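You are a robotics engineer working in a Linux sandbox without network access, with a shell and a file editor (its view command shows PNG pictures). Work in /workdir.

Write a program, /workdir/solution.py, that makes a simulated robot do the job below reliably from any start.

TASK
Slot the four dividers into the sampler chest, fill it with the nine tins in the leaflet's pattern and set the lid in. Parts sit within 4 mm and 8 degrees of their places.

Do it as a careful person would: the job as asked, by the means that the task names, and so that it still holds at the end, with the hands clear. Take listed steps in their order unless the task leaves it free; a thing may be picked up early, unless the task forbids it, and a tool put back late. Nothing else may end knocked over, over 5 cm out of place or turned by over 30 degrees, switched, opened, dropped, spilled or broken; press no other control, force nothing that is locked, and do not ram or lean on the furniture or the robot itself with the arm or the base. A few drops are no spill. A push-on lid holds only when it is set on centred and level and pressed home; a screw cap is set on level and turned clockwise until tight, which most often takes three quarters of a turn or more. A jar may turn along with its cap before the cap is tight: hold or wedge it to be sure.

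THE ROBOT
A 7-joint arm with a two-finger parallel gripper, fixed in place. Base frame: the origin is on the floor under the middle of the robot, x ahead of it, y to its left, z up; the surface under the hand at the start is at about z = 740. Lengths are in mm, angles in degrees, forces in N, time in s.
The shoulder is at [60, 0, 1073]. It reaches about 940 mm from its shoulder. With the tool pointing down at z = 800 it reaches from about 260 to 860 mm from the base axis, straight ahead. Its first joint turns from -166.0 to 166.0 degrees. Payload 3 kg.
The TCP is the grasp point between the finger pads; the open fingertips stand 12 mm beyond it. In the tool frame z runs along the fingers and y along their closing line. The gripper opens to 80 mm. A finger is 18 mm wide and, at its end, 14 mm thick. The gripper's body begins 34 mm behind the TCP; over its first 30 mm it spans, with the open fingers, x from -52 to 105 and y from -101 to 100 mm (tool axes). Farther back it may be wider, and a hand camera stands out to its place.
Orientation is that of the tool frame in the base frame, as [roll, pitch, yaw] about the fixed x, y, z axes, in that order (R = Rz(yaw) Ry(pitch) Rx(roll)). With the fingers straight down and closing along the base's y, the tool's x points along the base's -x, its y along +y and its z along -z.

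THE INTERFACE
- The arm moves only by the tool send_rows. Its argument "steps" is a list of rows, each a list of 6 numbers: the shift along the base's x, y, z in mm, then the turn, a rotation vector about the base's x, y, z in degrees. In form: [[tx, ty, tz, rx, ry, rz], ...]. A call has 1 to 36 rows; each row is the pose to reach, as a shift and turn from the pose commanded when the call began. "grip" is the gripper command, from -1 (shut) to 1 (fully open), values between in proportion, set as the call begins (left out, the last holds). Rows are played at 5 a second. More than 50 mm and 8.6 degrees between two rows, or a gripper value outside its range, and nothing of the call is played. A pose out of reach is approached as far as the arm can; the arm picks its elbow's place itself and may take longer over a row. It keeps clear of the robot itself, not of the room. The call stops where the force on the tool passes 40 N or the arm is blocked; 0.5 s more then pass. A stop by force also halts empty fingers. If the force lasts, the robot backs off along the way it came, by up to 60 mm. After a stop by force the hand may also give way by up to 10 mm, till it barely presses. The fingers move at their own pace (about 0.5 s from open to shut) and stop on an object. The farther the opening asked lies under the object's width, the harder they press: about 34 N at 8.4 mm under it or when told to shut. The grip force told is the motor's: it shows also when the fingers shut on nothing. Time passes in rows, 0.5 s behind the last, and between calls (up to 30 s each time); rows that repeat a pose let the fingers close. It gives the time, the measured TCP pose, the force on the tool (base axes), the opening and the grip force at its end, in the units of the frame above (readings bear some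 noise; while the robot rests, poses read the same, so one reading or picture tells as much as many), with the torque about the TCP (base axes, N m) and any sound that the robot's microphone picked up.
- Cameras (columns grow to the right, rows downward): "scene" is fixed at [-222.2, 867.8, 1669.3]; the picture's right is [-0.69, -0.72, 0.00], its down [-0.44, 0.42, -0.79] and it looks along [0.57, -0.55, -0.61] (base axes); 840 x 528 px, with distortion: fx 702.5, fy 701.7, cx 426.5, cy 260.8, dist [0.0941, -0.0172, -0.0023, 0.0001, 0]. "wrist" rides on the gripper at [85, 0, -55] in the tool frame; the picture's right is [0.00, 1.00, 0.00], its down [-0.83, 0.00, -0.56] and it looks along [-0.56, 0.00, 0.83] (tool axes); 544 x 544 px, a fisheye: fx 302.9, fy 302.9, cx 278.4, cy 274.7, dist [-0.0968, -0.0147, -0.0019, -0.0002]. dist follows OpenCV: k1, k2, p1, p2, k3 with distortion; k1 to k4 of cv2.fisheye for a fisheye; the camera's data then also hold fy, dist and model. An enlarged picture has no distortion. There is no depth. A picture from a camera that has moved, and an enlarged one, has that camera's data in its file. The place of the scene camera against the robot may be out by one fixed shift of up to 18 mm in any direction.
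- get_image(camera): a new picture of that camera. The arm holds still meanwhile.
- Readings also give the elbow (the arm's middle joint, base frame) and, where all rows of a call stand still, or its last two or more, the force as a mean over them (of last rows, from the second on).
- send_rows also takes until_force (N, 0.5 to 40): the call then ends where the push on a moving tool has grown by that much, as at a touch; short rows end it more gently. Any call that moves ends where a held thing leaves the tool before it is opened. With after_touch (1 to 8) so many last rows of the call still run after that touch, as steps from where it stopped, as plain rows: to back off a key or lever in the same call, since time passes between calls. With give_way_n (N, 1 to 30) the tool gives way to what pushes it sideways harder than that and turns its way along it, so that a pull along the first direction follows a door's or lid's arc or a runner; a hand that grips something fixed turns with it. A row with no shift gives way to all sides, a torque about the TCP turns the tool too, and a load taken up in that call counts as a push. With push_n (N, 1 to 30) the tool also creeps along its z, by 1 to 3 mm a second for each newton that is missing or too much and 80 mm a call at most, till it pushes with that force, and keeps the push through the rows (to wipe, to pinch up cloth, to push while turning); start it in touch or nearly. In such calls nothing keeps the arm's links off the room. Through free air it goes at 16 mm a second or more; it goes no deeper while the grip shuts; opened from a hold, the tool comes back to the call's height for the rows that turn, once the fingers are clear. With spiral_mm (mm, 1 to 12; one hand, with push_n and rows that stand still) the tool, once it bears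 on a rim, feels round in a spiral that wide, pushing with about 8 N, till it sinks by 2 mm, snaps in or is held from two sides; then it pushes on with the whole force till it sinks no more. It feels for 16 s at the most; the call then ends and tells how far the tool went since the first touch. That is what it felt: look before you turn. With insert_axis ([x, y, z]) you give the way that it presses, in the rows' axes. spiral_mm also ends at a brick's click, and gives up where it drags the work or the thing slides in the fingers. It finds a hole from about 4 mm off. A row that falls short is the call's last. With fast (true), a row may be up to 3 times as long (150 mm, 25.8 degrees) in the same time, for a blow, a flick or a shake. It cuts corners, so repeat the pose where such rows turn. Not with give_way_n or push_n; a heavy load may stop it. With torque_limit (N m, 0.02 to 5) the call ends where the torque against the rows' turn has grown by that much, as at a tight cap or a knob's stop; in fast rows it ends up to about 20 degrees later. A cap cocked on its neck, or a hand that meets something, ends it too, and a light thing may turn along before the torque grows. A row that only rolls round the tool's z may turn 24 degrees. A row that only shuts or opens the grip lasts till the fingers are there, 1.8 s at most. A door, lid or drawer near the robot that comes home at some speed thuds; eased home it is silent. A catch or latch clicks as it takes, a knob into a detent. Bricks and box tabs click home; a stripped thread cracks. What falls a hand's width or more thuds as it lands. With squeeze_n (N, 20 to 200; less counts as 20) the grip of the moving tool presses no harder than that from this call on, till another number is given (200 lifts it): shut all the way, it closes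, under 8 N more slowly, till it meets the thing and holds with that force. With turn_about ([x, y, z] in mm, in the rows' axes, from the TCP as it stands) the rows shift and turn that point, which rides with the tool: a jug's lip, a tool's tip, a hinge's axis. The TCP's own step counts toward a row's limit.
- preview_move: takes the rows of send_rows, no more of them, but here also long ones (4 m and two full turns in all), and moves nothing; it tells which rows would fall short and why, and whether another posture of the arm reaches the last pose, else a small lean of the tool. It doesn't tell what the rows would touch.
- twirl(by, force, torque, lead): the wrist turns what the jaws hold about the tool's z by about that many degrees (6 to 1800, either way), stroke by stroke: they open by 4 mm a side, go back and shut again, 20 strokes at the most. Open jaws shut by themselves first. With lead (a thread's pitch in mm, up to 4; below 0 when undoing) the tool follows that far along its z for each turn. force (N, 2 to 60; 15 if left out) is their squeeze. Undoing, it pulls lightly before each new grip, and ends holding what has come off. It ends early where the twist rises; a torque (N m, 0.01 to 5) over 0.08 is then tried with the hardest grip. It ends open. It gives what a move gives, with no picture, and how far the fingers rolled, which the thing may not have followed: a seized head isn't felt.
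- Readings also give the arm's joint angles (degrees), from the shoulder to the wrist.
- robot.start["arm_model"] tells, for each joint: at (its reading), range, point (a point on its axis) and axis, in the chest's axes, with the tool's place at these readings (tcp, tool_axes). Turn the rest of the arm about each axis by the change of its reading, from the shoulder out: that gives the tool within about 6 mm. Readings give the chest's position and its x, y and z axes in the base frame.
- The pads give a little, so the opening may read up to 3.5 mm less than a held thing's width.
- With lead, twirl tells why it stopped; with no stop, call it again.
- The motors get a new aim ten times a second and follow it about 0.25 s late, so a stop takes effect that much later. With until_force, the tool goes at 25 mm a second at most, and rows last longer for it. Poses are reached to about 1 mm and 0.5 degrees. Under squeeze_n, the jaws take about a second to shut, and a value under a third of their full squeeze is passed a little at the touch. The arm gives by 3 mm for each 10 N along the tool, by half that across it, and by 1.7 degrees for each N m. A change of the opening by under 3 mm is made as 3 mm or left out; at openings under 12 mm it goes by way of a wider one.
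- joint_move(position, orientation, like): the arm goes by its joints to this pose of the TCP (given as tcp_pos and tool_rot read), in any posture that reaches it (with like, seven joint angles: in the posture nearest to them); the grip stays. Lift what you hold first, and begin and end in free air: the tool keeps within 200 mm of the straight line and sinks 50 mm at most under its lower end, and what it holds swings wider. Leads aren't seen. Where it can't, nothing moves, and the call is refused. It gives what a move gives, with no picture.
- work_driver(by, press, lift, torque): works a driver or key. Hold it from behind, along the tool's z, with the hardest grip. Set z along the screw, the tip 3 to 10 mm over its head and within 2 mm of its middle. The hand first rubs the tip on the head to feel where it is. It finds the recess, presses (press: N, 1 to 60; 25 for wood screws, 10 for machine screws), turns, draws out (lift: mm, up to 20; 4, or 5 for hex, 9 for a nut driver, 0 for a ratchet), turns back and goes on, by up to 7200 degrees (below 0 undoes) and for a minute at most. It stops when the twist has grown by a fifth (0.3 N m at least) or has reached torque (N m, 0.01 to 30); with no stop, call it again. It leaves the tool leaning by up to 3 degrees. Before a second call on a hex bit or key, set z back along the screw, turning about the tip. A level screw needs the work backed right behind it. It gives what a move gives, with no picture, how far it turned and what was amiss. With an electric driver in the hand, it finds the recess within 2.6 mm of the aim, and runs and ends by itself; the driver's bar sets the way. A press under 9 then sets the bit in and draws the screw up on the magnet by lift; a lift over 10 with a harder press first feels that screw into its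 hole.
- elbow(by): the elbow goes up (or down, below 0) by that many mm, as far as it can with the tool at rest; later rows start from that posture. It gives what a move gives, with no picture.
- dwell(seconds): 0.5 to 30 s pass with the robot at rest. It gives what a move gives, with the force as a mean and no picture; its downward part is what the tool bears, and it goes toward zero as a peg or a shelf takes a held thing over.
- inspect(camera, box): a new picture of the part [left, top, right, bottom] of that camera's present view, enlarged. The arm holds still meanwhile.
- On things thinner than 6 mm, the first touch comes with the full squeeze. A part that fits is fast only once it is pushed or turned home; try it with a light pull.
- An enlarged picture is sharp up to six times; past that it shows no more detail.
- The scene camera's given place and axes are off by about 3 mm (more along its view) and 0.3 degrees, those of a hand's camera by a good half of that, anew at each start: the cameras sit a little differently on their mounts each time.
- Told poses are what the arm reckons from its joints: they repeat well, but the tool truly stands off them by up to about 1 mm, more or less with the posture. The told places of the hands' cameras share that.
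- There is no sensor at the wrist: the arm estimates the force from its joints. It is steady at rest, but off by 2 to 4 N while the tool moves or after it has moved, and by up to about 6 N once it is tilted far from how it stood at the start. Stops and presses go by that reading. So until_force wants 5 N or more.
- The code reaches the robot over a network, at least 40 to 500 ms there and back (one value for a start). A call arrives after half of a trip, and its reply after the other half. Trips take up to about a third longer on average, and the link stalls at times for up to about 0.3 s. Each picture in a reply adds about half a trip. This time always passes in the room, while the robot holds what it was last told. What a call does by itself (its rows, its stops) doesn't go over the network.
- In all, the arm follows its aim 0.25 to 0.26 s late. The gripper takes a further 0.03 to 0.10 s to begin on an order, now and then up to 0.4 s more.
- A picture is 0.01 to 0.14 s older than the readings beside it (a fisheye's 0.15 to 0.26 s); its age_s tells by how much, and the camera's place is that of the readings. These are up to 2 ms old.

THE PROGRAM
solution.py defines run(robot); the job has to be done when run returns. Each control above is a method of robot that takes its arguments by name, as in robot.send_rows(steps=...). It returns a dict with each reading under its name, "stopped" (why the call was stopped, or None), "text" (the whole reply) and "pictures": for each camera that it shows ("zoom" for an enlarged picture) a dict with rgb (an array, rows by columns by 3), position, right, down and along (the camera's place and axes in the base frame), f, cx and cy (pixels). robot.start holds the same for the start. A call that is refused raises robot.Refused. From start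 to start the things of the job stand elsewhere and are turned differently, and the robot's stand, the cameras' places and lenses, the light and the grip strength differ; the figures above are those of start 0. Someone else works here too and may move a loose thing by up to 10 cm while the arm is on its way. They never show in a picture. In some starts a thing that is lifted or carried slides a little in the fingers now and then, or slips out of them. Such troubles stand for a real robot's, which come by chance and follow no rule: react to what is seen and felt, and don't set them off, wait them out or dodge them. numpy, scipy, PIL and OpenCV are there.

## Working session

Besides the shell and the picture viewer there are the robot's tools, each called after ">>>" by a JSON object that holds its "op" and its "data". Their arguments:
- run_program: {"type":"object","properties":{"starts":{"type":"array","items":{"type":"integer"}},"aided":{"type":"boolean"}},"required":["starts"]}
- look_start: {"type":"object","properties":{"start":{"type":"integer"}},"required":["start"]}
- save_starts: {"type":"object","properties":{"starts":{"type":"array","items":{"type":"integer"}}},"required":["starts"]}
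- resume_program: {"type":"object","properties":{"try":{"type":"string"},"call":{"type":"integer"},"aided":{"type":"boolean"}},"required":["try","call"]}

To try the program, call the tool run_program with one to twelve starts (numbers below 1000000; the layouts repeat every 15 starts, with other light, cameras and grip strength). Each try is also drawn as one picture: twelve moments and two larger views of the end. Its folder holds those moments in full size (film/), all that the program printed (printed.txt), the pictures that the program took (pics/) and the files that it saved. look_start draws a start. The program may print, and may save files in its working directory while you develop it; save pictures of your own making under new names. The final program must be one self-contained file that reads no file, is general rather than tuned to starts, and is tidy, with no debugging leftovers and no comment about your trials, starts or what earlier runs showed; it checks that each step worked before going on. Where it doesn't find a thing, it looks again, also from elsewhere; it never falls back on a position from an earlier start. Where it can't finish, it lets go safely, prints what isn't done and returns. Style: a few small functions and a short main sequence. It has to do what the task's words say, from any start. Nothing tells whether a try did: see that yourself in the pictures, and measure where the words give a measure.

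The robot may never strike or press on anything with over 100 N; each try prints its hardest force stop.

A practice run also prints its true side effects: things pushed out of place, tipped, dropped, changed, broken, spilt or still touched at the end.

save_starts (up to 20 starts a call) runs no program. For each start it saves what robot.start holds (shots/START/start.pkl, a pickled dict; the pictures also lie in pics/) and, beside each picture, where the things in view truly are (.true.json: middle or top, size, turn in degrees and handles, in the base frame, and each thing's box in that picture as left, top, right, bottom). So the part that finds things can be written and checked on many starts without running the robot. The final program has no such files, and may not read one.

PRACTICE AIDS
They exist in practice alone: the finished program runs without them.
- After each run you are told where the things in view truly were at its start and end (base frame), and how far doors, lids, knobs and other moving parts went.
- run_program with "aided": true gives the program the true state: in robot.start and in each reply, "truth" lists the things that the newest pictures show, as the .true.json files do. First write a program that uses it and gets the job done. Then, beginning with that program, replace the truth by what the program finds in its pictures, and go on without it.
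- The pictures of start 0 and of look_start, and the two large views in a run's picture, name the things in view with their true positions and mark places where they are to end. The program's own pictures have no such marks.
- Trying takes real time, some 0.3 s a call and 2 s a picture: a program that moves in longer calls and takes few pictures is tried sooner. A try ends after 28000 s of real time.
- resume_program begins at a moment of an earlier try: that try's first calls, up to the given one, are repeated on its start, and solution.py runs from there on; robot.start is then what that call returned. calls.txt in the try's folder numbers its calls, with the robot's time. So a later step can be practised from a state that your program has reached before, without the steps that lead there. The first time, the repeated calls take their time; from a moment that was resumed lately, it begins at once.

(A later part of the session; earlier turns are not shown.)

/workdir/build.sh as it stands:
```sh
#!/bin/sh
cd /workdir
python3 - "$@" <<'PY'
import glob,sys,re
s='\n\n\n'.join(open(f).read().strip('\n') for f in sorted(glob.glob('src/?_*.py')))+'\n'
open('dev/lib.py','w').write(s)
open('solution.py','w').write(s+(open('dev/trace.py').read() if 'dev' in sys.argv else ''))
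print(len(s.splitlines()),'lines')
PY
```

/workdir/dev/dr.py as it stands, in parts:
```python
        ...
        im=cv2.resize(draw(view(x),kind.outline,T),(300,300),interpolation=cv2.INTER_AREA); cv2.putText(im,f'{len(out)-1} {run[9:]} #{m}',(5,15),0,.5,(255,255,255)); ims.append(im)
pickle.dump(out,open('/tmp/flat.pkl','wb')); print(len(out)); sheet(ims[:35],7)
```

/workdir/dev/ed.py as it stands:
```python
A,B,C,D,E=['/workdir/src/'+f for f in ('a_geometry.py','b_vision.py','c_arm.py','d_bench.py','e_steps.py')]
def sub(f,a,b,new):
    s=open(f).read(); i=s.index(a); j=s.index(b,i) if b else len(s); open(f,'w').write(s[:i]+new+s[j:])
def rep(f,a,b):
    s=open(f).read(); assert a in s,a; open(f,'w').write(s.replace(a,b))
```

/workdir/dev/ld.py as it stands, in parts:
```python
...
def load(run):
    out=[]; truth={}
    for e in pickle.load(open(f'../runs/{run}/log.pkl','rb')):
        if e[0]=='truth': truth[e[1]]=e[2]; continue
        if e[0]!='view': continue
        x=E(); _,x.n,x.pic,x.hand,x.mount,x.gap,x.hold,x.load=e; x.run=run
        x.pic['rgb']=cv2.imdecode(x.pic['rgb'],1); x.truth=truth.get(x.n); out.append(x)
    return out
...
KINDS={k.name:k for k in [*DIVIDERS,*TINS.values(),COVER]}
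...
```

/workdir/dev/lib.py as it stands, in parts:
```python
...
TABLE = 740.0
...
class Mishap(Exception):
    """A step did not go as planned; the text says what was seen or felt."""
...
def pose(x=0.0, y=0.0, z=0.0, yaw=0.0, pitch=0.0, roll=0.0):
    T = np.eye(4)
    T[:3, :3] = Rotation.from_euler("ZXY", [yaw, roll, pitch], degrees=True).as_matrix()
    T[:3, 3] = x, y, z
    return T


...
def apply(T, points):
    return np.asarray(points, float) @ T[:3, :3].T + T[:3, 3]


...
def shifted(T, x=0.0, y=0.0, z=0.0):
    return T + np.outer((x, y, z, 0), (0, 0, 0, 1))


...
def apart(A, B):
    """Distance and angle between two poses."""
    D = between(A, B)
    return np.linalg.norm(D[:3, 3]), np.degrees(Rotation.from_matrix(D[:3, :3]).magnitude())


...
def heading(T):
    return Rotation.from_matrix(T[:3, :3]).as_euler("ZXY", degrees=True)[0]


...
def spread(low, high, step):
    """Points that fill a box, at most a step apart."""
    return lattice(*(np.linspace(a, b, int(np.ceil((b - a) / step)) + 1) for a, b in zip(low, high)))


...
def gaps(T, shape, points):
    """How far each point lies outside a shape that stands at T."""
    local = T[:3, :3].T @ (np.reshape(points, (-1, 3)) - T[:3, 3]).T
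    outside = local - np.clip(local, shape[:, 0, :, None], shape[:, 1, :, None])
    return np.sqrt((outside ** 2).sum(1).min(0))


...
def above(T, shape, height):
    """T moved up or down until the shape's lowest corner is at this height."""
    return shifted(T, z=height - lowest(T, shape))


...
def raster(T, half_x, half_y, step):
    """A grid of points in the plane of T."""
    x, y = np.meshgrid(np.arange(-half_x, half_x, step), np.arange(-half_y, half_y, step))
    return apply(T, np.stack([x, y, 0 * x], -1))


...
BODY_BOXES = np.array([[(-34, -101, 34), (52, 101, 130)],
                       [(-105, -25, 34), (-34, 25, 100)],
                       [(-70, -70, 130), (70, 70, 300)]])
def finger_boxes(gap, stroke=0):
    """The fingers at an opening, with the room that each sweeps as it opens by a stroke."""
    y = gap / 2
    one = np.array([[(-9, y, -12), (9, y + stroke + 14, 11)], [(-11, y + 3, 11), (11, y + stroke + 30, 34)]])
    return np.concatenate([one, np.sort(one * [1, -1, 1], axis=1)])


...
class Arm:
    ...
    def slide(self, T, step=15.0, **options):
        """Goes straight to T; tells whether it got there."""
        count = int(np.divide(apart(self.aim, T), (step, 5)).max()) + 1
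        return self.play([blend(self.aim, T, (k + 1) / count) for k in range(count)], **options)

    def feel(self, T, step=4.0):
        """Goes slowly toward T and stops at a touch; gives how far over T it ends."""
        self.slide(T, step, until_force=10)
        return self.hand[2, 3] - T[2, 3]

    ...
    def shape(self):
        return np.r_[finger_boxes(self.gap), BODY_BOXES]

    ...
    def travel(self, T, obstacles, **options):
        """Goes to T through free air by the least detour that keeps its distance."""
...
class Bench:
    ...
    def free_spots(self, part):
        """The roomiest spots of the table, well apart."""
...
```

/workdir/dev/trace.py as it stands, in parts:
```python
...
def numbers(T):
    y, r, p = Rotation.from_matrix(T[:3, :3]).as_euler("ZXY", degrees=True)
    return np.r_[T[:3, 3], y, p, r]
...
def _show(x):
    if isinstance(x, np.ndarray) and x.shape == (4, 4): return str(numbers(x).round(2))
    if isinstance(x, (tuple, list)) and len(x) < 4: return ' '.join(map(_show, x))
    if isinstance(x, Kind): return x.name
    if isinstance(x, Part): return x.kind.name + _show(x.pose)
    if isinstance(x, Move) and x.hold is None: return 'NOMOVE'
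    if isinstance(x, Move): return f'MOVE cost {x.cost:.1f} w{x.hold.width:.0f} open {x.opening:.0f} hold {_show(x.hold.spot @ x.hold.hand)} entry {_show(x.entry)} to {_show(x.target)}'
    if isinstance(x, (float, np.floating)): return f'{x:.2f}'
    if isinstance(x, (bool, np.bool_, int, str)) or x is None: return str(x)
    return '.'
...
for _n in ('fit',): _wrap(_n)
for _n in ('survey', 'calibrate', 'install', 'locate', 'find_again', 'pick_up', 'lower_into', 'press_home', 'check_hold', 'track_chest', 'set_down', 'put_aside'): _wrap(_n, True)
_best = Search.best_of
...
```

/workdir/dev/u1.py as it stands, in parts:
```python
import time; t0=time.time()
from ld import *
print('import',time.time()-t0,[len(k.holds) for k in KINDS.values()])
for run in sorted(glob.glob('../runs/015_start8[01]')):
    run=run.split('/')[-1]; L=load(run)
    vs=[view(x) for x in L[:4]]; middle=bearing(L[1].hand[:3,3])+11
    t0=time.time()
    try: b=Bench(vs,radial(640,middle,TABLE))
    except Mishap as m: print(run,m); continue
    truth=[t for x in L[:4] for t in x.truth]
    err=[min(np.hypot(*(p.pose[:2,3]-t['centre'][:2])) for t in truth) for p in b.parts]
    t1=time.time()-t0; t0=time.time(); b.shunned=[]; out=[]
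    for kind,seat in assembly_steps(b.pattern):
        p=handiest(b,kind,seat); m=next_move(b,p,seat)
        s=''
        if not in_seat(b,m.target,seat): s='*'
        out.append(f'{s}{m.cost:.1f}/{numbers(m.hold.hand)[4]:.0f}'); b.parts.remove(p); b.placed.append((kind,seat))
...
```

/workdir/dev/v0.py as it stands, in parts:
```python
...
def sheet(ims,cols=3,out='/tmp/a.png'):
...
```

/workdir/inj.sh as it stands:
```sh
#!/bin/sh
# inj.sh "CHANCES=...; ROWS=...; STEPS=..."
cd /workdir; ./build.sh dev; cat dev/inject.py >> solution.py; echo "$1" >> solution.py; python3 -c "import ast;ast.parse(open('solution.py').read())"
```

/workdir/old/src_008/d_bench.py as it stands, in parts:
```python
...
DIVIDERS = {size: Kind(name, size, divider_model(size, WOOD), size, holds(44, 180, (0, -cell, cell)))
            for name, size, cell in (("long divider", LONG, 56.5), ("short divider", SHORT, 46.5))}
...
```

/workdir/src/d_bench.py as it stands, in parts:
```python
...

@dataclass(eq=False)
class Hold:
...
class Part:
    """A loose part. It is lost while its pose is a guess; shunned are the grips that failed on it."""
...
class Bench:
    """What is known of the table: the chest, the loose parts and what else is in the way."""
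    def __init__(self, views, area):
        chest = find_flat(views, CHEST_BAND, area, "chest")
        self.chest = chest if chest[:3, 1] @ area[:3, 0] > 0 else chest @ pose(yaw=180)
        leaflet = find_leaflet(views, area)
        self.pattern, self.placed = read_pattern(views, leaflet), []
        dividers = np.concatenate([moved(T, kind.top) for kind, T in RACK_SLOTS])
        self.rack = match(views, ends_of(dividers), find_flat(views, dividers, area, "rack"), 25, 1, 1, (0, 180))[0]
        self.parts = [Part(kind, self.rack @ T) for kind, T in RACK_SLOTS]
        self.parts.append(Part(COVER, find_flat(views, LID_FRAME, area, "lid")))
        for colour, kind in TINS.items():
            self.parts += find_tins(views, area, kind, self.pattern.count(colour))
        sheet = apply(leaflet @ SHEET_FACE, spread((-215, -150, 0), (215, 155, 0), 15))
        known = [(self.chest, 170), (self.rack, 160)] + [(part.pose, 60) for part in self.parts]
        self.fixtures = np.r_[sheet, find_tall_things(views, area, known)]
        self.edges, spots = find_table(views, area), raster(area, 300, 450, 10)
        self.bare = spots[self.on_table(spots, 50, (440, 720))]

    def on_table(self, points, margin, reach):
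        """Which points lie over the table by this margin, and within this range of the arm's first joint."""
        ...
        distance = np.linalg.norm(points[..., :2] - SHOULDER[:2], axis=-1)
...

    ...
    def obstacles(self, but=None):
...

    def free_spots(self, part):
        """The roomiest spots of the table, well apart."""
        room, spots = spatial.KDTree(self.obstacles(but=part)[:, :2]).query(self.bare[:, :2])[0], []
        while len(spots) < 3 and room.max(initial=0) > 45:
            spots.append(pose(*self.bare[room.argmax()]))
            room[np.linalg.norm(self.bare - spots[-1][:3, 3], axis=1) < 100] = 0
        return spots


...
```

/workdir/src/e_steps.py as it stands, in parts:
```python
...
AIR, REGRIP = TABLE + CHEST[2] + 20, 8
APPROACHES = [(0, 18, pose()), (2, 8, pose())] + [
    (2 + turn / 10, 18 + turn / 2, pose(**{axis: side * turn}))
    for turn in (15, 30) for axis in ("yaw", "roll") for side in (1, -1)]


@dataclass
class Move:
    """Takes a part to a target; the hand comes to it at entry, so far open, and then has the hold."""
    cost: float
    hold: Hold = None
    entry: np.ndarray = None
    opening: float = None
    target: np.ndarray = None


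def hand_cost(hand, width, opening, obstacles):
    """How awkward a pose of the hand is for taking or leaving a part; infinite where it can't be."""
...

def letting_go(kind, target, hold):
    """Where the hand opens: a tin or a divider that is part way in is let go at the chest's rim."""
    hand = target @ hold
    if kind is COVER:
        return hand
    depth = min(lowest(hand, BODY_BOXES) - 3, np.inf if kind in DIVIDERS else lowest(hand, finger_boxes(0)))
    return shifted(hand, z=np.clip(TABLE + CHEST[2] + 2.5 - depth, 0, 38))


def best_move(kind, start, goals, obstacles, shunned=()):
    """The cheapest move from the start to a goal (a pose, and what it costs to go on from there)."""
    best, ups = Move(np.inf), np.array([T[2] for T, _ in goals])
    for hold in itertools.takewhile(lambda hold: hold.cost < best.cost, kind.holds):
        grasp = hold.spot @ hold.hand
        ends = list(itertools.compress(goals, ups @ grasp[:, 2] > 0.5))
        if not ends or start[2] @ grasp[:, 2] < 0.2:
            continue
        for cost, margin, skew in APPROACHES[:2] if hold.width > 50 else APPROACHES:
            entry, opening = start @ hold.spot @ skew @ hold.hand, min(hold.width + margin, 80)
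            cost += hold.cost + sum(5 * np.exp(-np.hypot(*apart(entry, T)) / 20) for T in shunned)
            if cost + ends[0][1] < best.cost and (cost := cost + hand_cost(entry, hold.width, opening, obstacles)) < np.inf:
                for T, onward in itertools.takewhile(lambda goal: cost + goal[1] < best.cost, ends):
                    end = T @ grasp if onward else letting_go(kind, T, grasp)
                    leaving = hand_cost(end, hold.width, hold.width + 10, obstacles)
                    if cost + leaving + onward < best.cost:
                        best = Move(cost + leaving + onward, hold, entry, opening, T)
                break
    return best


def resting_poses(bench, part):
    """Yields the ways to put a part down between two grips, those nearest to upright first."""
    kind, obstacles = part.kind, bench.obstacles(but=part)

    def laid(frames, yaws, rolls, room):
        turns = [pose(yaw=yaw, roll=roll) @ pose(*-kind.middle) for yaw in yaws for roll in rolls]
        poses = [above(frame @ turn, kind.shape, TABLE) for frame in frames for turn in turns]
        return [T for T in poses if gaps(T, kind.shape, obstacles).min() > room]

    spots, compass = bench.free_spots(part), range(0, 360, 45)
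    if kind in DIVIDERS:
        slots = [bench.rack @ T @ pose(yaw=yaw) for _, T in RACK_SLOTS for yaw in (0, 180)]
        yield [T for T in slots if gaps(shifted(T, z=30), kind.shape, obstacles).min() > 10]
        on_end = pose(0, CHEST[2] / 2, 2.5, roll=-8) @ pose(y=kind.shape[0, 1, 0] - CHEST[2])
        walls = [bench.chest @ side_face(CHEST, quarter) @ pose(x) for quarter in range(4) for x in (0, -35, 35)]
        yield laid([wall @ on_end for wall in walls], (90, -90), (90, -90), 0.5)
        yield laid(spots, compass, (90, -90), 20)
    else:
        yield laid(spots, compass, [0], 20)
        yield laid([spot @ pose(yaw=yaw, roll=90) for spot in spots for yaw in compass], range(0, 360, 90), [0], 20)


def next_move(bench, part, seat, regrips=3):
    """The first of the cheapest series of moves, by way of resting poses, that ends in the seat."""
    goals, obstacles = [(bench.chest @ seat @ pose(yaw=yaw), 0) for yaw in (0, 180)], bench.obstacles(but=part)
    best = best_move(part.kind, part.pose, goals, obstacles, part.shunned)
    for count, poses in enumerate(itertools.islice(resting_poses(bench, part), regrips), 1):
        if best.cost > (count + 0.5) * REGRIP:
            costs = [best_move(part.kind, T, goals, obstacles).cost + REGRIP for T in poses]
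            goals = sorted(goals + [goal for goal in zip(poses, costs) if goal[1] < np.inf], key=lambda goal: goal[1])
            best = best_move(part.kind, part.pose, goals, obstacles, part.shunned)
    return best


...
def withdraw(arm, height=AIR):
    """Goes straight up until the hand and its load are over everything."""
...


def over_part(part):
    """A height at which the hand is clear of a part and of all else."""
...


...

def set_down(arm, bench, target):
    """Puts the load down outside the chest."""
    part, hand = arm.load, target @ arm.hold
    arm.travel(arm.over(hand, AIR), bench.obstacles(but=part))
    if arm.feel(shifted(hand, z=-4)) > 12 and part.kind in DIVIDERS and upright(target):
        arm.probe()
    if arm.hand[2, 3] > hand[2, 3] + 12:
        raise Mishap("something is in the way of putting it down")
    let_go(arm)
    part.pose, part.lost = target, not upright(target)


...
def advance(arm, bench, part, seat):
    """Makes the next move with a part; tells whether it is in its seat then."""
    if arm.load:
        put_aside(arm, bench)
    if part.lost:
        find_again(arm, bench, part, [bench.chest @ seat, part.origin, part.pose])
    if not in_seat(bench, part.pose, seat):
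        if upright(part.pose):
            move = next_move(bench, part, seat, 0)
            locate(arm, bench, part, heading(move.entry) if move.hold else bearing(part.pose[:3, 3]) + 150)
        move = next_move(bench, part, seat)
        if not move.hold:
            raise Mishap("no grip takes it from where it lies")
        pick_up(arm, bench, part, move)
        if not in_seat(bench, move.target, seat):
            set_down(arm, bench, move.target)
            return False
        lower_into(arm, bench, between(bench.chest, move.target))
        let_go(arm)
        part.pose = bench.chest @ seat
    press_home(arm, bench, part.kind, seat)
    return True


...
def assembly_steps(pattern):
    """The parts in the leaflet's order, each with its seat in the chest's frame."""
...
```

```bash
cd /workdir; PYTHONPATH=dev python3 - <<'EOF'
from ed import *
rep(E,'''    """Takes a part to a target; the hand comes to it at entry, so far open, and then has the hold."""''',
'''    """Takes a part to a target. The hand comes to it at entry, so far open; with no hold it drags the part."""''')
rep(E,'roll=-8) @ pose(y=kind.shape','roll=-5) @ pose(y=kind.shape')
rep(E,'''def resting_poses(''','''def best_drag(bench, part, goals, obstacles, best):
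    """A way to drag a lying divider to where a grip takes it, if one is cheaper than the best move."""
    kind, middle = part.kind, apply(part.pose, part.kind.middle)
    rolled = 90 * np.sign(part.pose[2, 1])
    flat = pose(*middle[:2], TABLE + 1.5, heading(part.pose), roll=0) @ pose(roll=rolled) @ pose(*-kind.middle)
    plan = obstacles * [1, 1, 0] + [0, 0, TABLE]
    presses = [above(pose(*middle, yaw, lean), finger_boxes(0), middle[2] + 1.5)
               for lean in (0, 20, -20, 35) for yaw in range(0, 360, 30)]
    for distance, direction in itertools.product((45, 90, 135, 175), range(0, 360, 20)):
        way = np.outer(np.linspace(0, distance, 7), pose(yaw=direction)[:3, 0])
        covered = [(gaps(shifted(flat, *step), kind.shape, plan) < 2).sum() for step in way]
        cost = REGRIP + distance / 40 + max(covered) - covered[0] + covered[-1]
        if cost + REGRIP < best.cost and bench.on_table(middle + way, 25, (350, 850))[-1]:
            end = shifted(flat, *way[-1])
            cost += best_move(kind, end, goals, obstacles).cost
            for hand in presses if cost < best.cost else ():
                effort = max(hand_cost(shifted(hand, *step), 0, 0, obstacles) for step in way[::2])
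                effort += 3 * (1 - hand[2, 2]) + shunning(hand, part.shunned)
                if cost + effort < best.cost:
                    best = Move(cost + effort, None, hand, 0, end)
    return best


def resting_poses(''')
rep(E,'''def letting_go(''','''def shunning(hand, shunned):
    """The cost of coming to a part much as a grip did that failed."""
    return sum(5 * np.exp(-np.hypot(*apart(hand, T)) / 20) for T in shunned)


def letting_go(''')
rep(E,'''hold.cost + sum(5 * np.exp(-np.hypot(*apart(entry, T)) / 20) for T in shunned)''','hold.cost + shunning(entry, shunned)')
rep(E,'''            best = best_move(part.kind, part.pose, goals, obstacles, part.shunned)
    return best
''','''            best = best_move(part.kind, part.pose, goals, obstacles, part.shunned)
    if part.kind in DIVIDERS and abs(part.pose[2, 1]) > 0.5:
        best = best_drag(bench, part, goals, obstacles, best)
    return best
''')
rep(E,'''def set_down(''','''def drag(arm, bench, part, move):
    """Presses on a part with shut fingers and draws it over the table."""
    way = apply(move.target, part.kind.middle) - apply(part.pose, part.kind.middle)
    part.shunned.append(move.entry)
    arm.travel(above(move.entry, np.r_[finger_boxes(0), BODY_BOXES], over_part(part)), bench.obstacles(), grip=-1)
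    if arm.feel(shifted(move.entry, z=-6)) > 14:
        raise Mishap("the hand met something on its way down")
    arm.slide(shifted(arm.aim, *way[:2]), 5, push_n=8)
    withdraw(arm)
    part.pose, part.lost = move.target, True


def set_down(''')
rep(E,'''        if not move.hold:
            raise Mishap("no grip takes it from where it lies")
''','''        if move.cost == np.inf:
            raise Mishap("no grip takes it from where it lies")
        if not move.hold:
            drag(arm, bench, part, move)
            return False
''')
rep('/workdir/dev/trace.py',"    if isinstance(x, Move) and x.hold is None: return 'NOMOVE'","    if isinstance(x, Move) and x.hold is None: return 'NOMOVE' if x.entry is None else f'DRAG cost {x.cost:.1f} entry {_show(x.entry)} to {_show(x.target)}'")
rep('/workdir/dev/trace.py',"'set_down', 'put_aside')","'set_down', 'put_aside', 'drag')")
EOF
./build.sh dev; cd dev; cat > dr2.py <<'EOF'
from cases import *
import warnings; warnings.filterwarnings('ignore')
def N(T): return re.sub(' +',' ',str(numbers(T).round().astype(int)))
import re
for i,(run,m,name,T,blob,edges) in enumerate(pickle.load(open('/tmp/flat.pkl','rb'))):
    if i%2!=int(sys.argv[1]) or (sys.argv[2:] and str(i) not in sys.argv[2:]): continue
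    kind=KINDS[name]; b=Bench.__new__(Bench); b.edges=edges
    b.chest,b.rack,placed,parts,b.fixtures,b.bare=pickle.loads(blob); b.placed=[(KINDS[n],s) for n,s in placed]; b.parts=[Part(KINDS[n],P) for n,P in parts]
    p=Part(kind,T); b.parts.append(p); seat=[s for kk,s in assembly_steps(['red']*9)][len(placed)]
    t0=time.time(); mv=next_move(b,p,seat); s=f'{i:2d} {run[9:]} #{m} z{apply(T,kind.middle)[2]:.0f} tilt {np.degrees(np.arccos(abs(T[2,1]))):.0f} {time.time()-t0:.0f}s cost {mv.cost:.1f} '
    if mv.hold: s+=f'w{mv.hold.width:.0f} o{mv.opening:.0f} hold {N(mv.hold.spot@mv.hold.hand)}'
    elif mv.entry is not None: s+=f'DRAG {N(mv.entry)} by {(apply(mv.target,kind.middle)-apply(T,kind.middle)).round()}'
    print(s,flush=True)
EOF
(OMP_NUM_THREADS=1 python3 dr2.py 0 > /tmp/o0 & OMP_NUM_THREADS=1 python3 dr2.py 1 > /tmp/o1; wait); sort -n /tmp/o0 /tmp/o1
```

```text
1345 lines
 0 76 #63 z764 tilt 0 8s cost 36.4 w52 o70 hold [76 4 26 38 0 90]
 1 76 #143 z755 tilt 32 13s cost inf 
 2 76 #186 z742 tilt 0 7s cost 59.7 w52 o70 hold [ 76 9 26 0 0 -90]
 3 76 #212 z742 tilt nan 14s cost 48.7 DRAG [701 139 755 0 0 0] by [ 22. -39.  -0.]
 4 76 #238 z800 tilt 43 5s cost 24.1 w3 o36 hold [-81 0 26 180 45 0]
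 5 76 #260 z807 tilt 9 8s cost 56.2 w52 o70 hold [ 0 11 26 168 0 90]
 6 76 #288 z795 tilt 38 4s cost 25.8 w52 o70 hold [-81 0 26 112 0 -90]
 7 76 #341 z763 tilt 54 0s cost 9.5 w3 o36 hold [ 0 0 52 0 0 0]
 8 76 #388 z755 tilt 24 12s cost 58.3 DRAG [307 688 771 150 20 0] by [ 34. -29. -14.]
 9 76 #411 z747 tilt 0 11s cost 53.1 w52 o70 hold [ 0 9 26 0 0 -90]
10 76 #437 z742 tilt 0 17s cost 35.5 w52 o70 hold [ -63 12 26 -142 0 90]
11 76 #576 z783 tilt 35 9s cost 28.7 w3 o36 hold [ 73 0 26 180 -78 0]
12 76 #598 z808 tilt 16 4s cost 23.3 w52 o70 hold [-66 0 26 112 0 -90]
13 77 #43 z742 tilt nan 8s cost inf 
14 78 #43 z752 tilt 7 8s cost 39.4 w52 o70 hold [ 0 -9 26 0 0 90]
15 78 #66 z752 tilt 7 16s cost inf 
16 78 #92 z742 tilt 0 4s cost 23.3 w52 o70 hold [ 56 12 26 -30 0 -90]
17 79 #43 z764 tilt 0 14s cost 57.7 DRAG [128 675 777 60 0 0] by [-134.  112.  -22.]
18 79 #194 z778 tilt 84 0s cost 2.4 w3 o21 hold [ 0 0 44 180 0 0]
19 80 #77 z742 tilt 0 13s cost 38.5 DRAG [321 503 755 0 0 0] by [-45.  78.  -0.]
20 80 #103 z742 tilt 0 7s cost 27.2 w52 o70 hold [ 63 -12 26 38 0 90]
21 81 #121 z747 tilt 0 9s cost 46.4 w52 o70 hold [ 47 -9 26 -180 0 -90]
22 81 #147 z742 tilt 0 12s cost 38.4 DRAG [ 244 -688 757 60 20 0] by [-16. -89.  -0.]
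23 102 #94 z742 tilt 0 12s cost 85.2 DRAG [320 569 755 120 0 0] by [-22.  39.  -0.]
24 102 #142 z742 tilt 0 12s cost 36.1 w52 o70 hold [ 63 12 26 -30 0 -90]
25 103 #43 z742 tilt 0 8s cost 59.1 DRAG [135 615 755 180 0 0] by [69. 58. -0.]
26 103 #87 z742 tilt 0 7s cost 41.5 w52 o70 hold [-56 11 26 -22 0 -90]
27 103 #113 z742 tilt 0 3s cost 23.0 w52 o70 hold [ 56 -12 26 30 0 90]
28 103 #199 z758 tilt 13 10s cost 37.0 DRAG [ 27 564 774 60 20 0] by [ 85.  31. -16.]
29 103 #222 z754 tilt 10 8s cost 45.3 w52 o70 hold [ -63 11 26 -168 0 90]
30 103 #373 z757 tilt 12 10s cost inf 
31 104 #103 z764 tilt 0 12s cost inf 
32 106 #43 z747 tilt 0 10s cost inf 
33 106 #69 z800 tilt 43 3s cost 27.6 w3 o28 hold [ 81 0 26 180 -68 0]
34 106 #91 z789 tilt 32 4s cost 24.4 w3 o36 hold [-76 0 47 180 38 0]
35 106 #113 z742 tilt 0 9s cost inf 
36 107 #87 z742 tilt 0 10s cost inf 
37 113 #330 z806 tilt 89 0s cost 2.5 w3 o21 hold [ 0 0 44 180 0 0]
```

```bash
cd /workdir; PYTHONPATH=dev python3 - <<'EOF'
from ed import *
rep(A,'''    return Rotation.from_matrix(T[:3, :3]).as_euler("ZXY", degrees=True)[0]''','''    return np.degrees(np.arctan2(T[1, 0], T[0, 0]))''')
rep(E,'''    rolled = 90 * np.sign(part.pose[2, 1])
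    flat = pose(*middle[:2], TABLE + 1.5, heading(part.pose), roll=0) @ pose(roll=rolled) @ pose(*-kind.middle)
''','''    flat = pose(*middle[:2], TABLE + 1.5, heading(part.pose), roll=90 * np.sign(part.pose[2, 1])) @ pose(*-kind.middle)
''')
EOF
./build.sh dev; cd dev; cat > dr3.py <<'EOF'
from cases import *
import lib,warnings; warnings.filterwarnings('ignore')
ims=[]
def dbg(bench, part, goals, obstacles, best):
    kind, middle = part.kind, apply(part.pose, part.kind.middle)
    flat = pose(*middle[:2], TABLE + 1.5, heading(part.pose), roll=90 * np.sign(part.pose[2, 1])) @ pose(*-kind.middle)
    plan = obstacles * [1, 1, 0] + [0, 0, TABLE]
    presses = [above(pose(*middle, yaw, lean), finger_boxes(0), middle[2] + 1.5) for lean in (0, 20, -20, 35) for yaw in range(0, 360, 30)]
    im=np.zeros((500,500,3),np.uint8); px=lambda p:(int(250+(p[0]-middle[0])*.7),int(250-(p[1]-middle[1])*.7))
    for p in raster(pose(*middle),350,350,10).reshape(-1,3):
        if bench.on_table(p,0,(0,2000)): cv2.circle(im,px(p),4,(20,50,20),-1)
    for p in obstacles: cv2.circle(im,px(p),1,(int(min(255,80+2*(p[2]-740))),)*3,-1)
    for p in apply(flat,spread(*kind.shape[0],5)): cv2.circle(im,px(p),1,(255,160,0),-1)
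    print('goals',len(goals),'presses ok',sum(hand_cost(h,0,0,obstacles)<np.inf for h in presses),'best',best.cost)
    for distance, direction in itertools.product((45, 90, 135, 175,250), range(0, 360, 20)):
        way = np.outer(np.linspace(0, distance, 7), pose(yaw=direction)[:3, 0])
        covered = [(gaps(shifted(flat, *step), kind.shape, plan) < 2).sum() for step in way]
        extra=max(covered) - covered[0] + covered[-1]; c=best_move(kind, shifted(flat,*way[-1]), goals, obstacles).cost
        cv2.putText(im,f'{c:.0f}' if c<np.inf else 'x',px(middle+way[-1]),0,.35,(0,255,0) if extra<3 else (255,255,0) if extra<20 else (255,0,0))
    ims.append(im); return best
lib.best_drag=dbg
for i,(run,m,name,T,blob,edges) in enumerate(pickle.load(open('/tmp/flat.pkl','rb'))):
    if str(i) not in sys.argv[1:]: continue
    kind=KINDS[name]; b=Bench.__new__(Bench); b.edges=edges
    b.chest,b.rack,placed,parts,b.fixtures,b.bare=pickle.loads(blob); b.placed=[(KINDS[n],s) for n,s in placed]; b.parts=[Part(KINDS[n],P) for n,P in parts]
    p=Part(kind,T); b.parts.append(p); seat=[s for kk,s in assembly_steps(['red']*9)][len(placed)]
    next_move(b,p,seat); cv2.putText(ims[-1],str(i),(5,15),0,.5,(255,255,255))
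sheet(ims,4)
EOF
python3 dr3.py 1 13 15 23 31 32 35 36
```

```text
1344 lines
goals 40 presses ok 0 best inf
goals 40 presses ok 10 best inf
goals 60 presses ok 2 best inf
goals 68 presses ok 3 best inf
goals 38 presses ok 25 best inf
goals 36 presses ok 3 best inf
goals 36 presses ok 0 best inf
goals 28 presses ok 25 best inf
```

View /tmp/a.png

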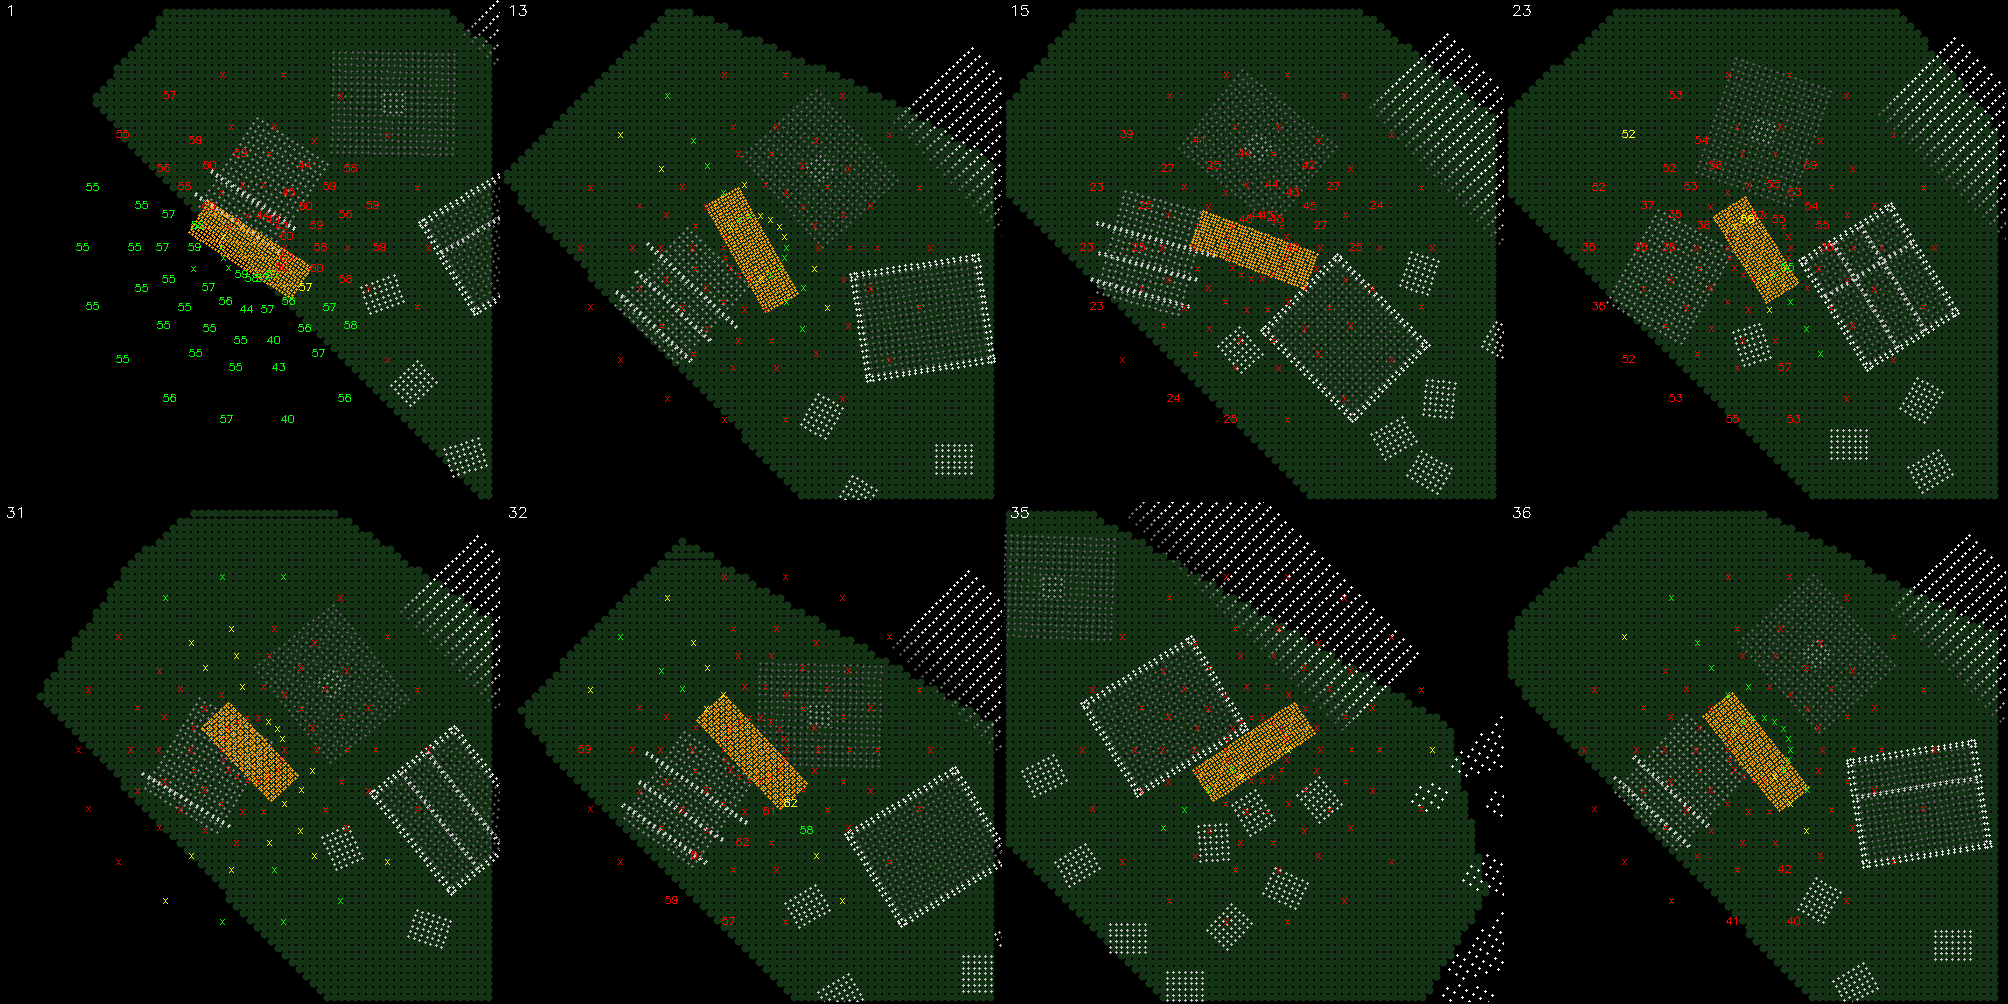

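```bash
cd /workdir; PYTHONPATH=dev python3 - <<'EOF'
from ed import *
sub(E,'APPROACHES = ','@dataclass','''APPROACHES = [(0, 18, pose()), (2, 8, pose())] + [
    (2 + turn / 10, 18 + turn / 2, pose(**{axis: side * turn}))
    for turn in (15, 30) for axis in ("yaw", "roll") for side in (1, -1)]


''')
rep(E,'APPROACHES[:2] if hold.width > 50','APPROACHES[:4] if hold.width > 50')
rep(E,'plan = obstacles * [1, 1, 0] + [0, 0, TABLE]','plan = obstacles[obstacles[:, 2] > TABLE + 10] * [1, 1, 0] + [0, 0, TABLE]')
rep(E,'itertools.product((45, 90, 135, 175), range(0, 360, 20))','itertools.product((35, 70, 105, 140, 175), range(0, 360, 15))')
rep(E,'max(covered) - covered[0] + covered[-1]','max(covered) - covered[0] + covered[-1] / 5')
EOF
./build.sh dev; cd dev; (OMP_NUM_THREADS=1 python3 dr2.py 0 0 2 8 14 28 30 32 36 > /tmp/o0 & OMP_NUM_THREADS=1 python3 dr2.py 1 1 13 15 17 19 23 25 31 35 > /tmp/o1; wait); sort -n /tmp/o0 /tmp/o1
```

```text
1344 lines
 0 76 #63 z764 tilt 0 28s cost 36.4 w52 o70 hold [76 4 26 38 0 90]
 1 76 #143 z755 tilt 32 34s cost inf 
 2 76 #186 z742 tilt 0 10s cost 59.7 w52 o70 hold [ 76 9 26 0 0 -90]
 8 76 #388 z755 tilt 24 38s cost 57.4 DRAG [307 688 771 150 20 0] by [ 30. -18. -14.]
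13 77 #43 z742 tilt nan 17s cost inf 
14 78 #43 z752 tilt 7 40s cost 39.4 w52 o70 hold [ 0 -9 26 0 0 90]
15 78 #66 z752 tilt 7 43s cost 45.4 DRAG [287 597 766 -30 0 0] by [ 74.  74. -11.]
17 79 #43 z764 tilt 0 11s cost 25.0 w52 o78 hold [-76 4 26 142 0 -90]
19 80 #77 z742 tilt 0 34s cost 30.9 w52 o78 hold [ 0 -12 26 150 0 -90]
23 102 #94 z742 tilt 0 30s cost 40.1 w52 o78 hold [ 63 12 26 -30 0 -90]
25 103 #43 z742 tilt 0 27s cost 57.9 DRAG [135 615 757 60 20 0] by [35. 61. -0.]
28 103 #199 z758 tilt 13 26s cost 42.4 DRAG [ 27 564 774 60 20 0] by [124. 124. -16.]
30 103 #373 z757 tilt 12 12s cost 30.4 w52 o78 hold [ 63 -12 26 -150 0 -90]
31 104 #103 z764 tilt 0 40s cost 66.7 w52 o70 hold [ 0 -11 26 168 0 -90]
32 106 #43 z747 tilt 0 16s cost 44.2 w52 o78 hold [ 56 -12 26 38 0 90]
35 106 #113 z742 tilt 0 19s cost inf 
36 107 #87 z742 tilt 0 20s cost inf 
```

```bash
cd /workdir/dev; cat > dr4.py <<'EOF'
from cases import *
import lib,warnings,re; warnings.filterwarnings('ignore')
def N(T): return re.sub(' +',' ',str(numbers(T).round().astype(int)))
def dbg(bench, part, goals, obstacles, best):
    kind=part.kind
    print('part',apply(part.pose,kind.middle).round(),'face',part.pose[2,1].round(1),'head',heading(part.pose).round(), 'spots',[N(s) for s in bench.free_spots(part)])
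    print(' flat goals',[(round(c),int(T[2,1].round()),round(heading(T))) for T,c in goals if abs(T[2,1])>.9])
    print(' end goals',[(round(c),int(T[2,0].round())) for T,c in goals if abs(T[2,0])>.9])
    n=0
    for h in kind.holds:
        e=part.pose@h.spot@h.hand
        if h.width==52 and e[2,2]>.5:
            c=hand_cost(e,52,70,obstacles)
            if c<np.inf: print('   ',N(h.spot@h.hand),round(c,1))
    return best
lib.best_drag=dbg
for i,(run,m,name,T,blob,edges) in enumerate(pickle.load(open('/tmp/flat.pkl','rb'))):
    if str(i) not in sys.argv[1:]: continue
    kind=KINDS[name]; b=Bench.__new__(Bench); b.edges=edges
    b.chest,b.rack,placed,parts,b.fixtures,b.bare=pickle.loads(blob); b.placed=[(KINDS[n],s) for n,s in placed]; b.parts=[Part(KINDS[n],P) for n,P in parts]
    p=Part(kind,T); b.parts.append(p); seat=[s for kk,s in assembly_steps(['red']*9)][len(placed)]
    next_move(b,p,seat)
EOF
python3 dr4.py 13 36
```

```text
part [165. 710. 742.] face -1.0 head -61.0 spots ['[660 391 740 0 0 0]', '[229 603 740 0 0 0]', '[170 520 740 0 0 0]']
 flat goals []
 end goals [(15, -1), (15, 1), (17, 1), (17, -1), (18, 1), (18, -1), (18, 1), (18, -1), (18, -1), (18, 1), (18, -1), (18, 1), (19, -1), (19, 1), (19, 1), (19, -1), (19, 1), (19, -1), (19, 1), (19, -1), (20, 1), (20, -1), (20, -1), (20, 1), (20, 1), (20, -1), (20, 1), (20, -1), (20, 1), (20, -1), (21, -1), (21, 1), (30, 1), (30, -1), (31, 1), (31, -1)]
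part [175. 686. 742.] face -1.0 head -51.0 spots ['[697 332 740 0 0 0]', '[219 583 740 0 0 0]', '[173 494 740 0 0 0]']
 flat goals []
 end goals [(18, 1), (18, -1), (18, 1), (18, -1), (18, 1), (18, -1), (18, 1), (18, -1), (18, 1), (18, -1), (19, -1), (19, 1), (27, 1), (27, -1), (28, 1), (28, -1), (28, 1), (28, -1), (29, 1), (29, -1), (30, 1), (30, -1)]
```

```bash
cd /workdir; PYTHONPATH=dev python3 - <<'EOF'
from ed import *
rep(D,'raster(area, 300, 450, 10)','raster(area, 300, 600, 10)')
rep(D,'self.on_table(spots, 50, (440, 720))','self.on_table(spots, 50, (420, 790))')
rep(D,'while len(spots) < 3 and','while len(spots) < 5 and')
for f in ('dr2','dr3','dr4'):
    rep(f'/workdir/dev/{f}.py',"b.bare=pickle.loads(blob);","b.bare=pickle.loads(blob); sp=raster(pose(),1000,1000,10); b.bare=sp[b.on_table(sp,50,(420,790))]+[0,0,TABLE];")
EOF
./build.sh dev; cd dev; python3 dr4.py 13 36; (OMP_NUM_THREADS=1 python3 dr2.py 0 0 8 14 28 30 32 36 > /tmp/o0 & OMP_NUM_THREADS=1 python3 dr2.py 1 1 13 15  23 25 31 35 > /tmp/o1; wait); sort -n /tmp/o0 /tmp/o1
```

```text
1344 lines
part [165. 710. 742.] face -1.0 head -61.0 spots ['[710 380 740 0 0 0]', '[-80 770 740 0 0 0]', '[160 510 740 0 0 0]', '[770 300 740 0 0 0]', '[230 590 740 0 0 0]']
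 flat goals [(39, 1, 45), (39, -1, -135), (39, 1, -45), (39, -1, 135), (42, 1, -45), (42, -1, 135), (43, 1, 90), (43, -1, -90), (44, 1, 0), (44, -1, 180), (49, 1, -135), (49, -1, 45), (50, -1, -45), (50, 1, 135), (53, 1, 135), (53, -1, -45), (53, -1, 90), (53, 1, -90), (55, -1, 0), (55, 1, 180)]
 end goals [(15, -1), (15, 1), (17, 1), (17, -1), (18, 1), (18, -1), (18, 1), (18, -1), (18, -1), (18, 1), (18, -1), (18, 1), (19, -1), (19, 1), (19, 1), (19, -1), (19, 1), (19, -1), (19, 1), (19, -1), (20, 1), (20, -1), (20, -1), (20, 1), (20, 1), (20, -1), (20, 1), (20, -1), (20, 1), (20, -1), (21, -1), (21, 1), (30, 1), (30, -1), (31, 1), (31, -1)]
part [175. 686. 742.] face -1.0 head -51.0 spots ['[-90 770 740 0 0 0]', '[710 390 740 0 0 0]', '[770 310 740 0 0 0]', '[160 510 740 0 0 0]', '[230 590 740 0 0 0]']
 flat goals [(49, 1, -135), (49, -1, 45), (49, 1, 135), (49, -1, -45), (52, 1, 135), (52, -1, -45), (52, -1, 90), (52, 1, -90)]
 end goals [(18, 1), (18, -1), (18, 1), (18, -1), (18, 1), (18, -1), (18, 1), (18, -1), (18, 1), (18, -1), (19, -1), (19, 1), (27, 1), (27, -1), (28, 1), (28, -1), (28, 1), (28, -1), (29, 1), (29, -1), (30, 1), (30, -1)]
 0 76 #63 z764 tilt 0 23s cost 36.4 w52 o70 hold [76 4 26 38 0 90]
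 1 76 #143 z755 tilt 32 27s cost inf 
 8 76 #388 z755 tilt 24 30s cost 57.2 DRAG [307 688 771 150 20 0] by [ 30. -18. -14.]
13 77 #43 z742 tilt nan 24s cost 57.6 DRAG [ 165 710 755 -150 0 0] by [ 0. 35. -0.]
14 78 #43 z752 tilt 7 31s cost 39.3 w52 o70 hold [ 0 -9 26 0 0 90]
15 78 #66 z752 tilt 7 32s cost 45.4 DRAG [287 597 766 -30 0 0] by [ 74.  74. -11.]
23 102 #94 z742 tilt 0 25s cost 40.1 w52 o78 hold [ 63 12 26 -30 0 -90]
25 103 #43 z742 tilt 0 27s cost 50.7 DRAG [135 615 757 60 20 0] by [35. 61. -0.]
28 103 #199 z758 tilt 13 26s cost 42.4 DRAG [ 27 564 774 60 20 0] by [124. 124. -16.]
30 103 #373 z757 tilt 12 13s cost 30.4 w52 o78 hold [ 63 -12 26 -150 0 -90]
31 104 #103 z764 tilt 0 36s cost 63.7 w52 o70 hold [ 0 -9 26 -180 0 -90]
32 106 #43 z747 tilt 0 21s cost 44.2 w52 o78 hold [ 56 -12 26 38 0 90]
35 106 #113 z742 tilt 0 23s cost inf 
36 107 #87 z742 tilt 0 25s cost 59.5 w52 o70 hold [ 56 -11 26 168 0 -90]
```

```bash
cd /workdir; ./inj.sh "CHANCES=dict(divider=0.4,tin=0,lid=0); ROWS=(5,12); STEPS=(0,1,2,3); OFFSET=0"; cd dev; python3 u1.py | tail -2
```

```text
1344 lines
80 yrgryrgry 5s err 5.0 bare 3231 plan 1s 2.2/0 2.2/0 2.3/0 1.9/0 1.4/0 1.2/0 0.9/0 1.2/0 0.8/0 1.1/0 2.2/12 1.6/0 1.5/0 1.6/12
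81 yrgryrgry 4s err 3.1 bare 2338 plan 2s 2.3/0 2.3/0 2.4/0 2.1/0 1.1/0 1.1/0 1.2/0 0.9/0 1.2/0 1.1/0 1.3/0 1.4/0 10.3/-22 3.1/30
```

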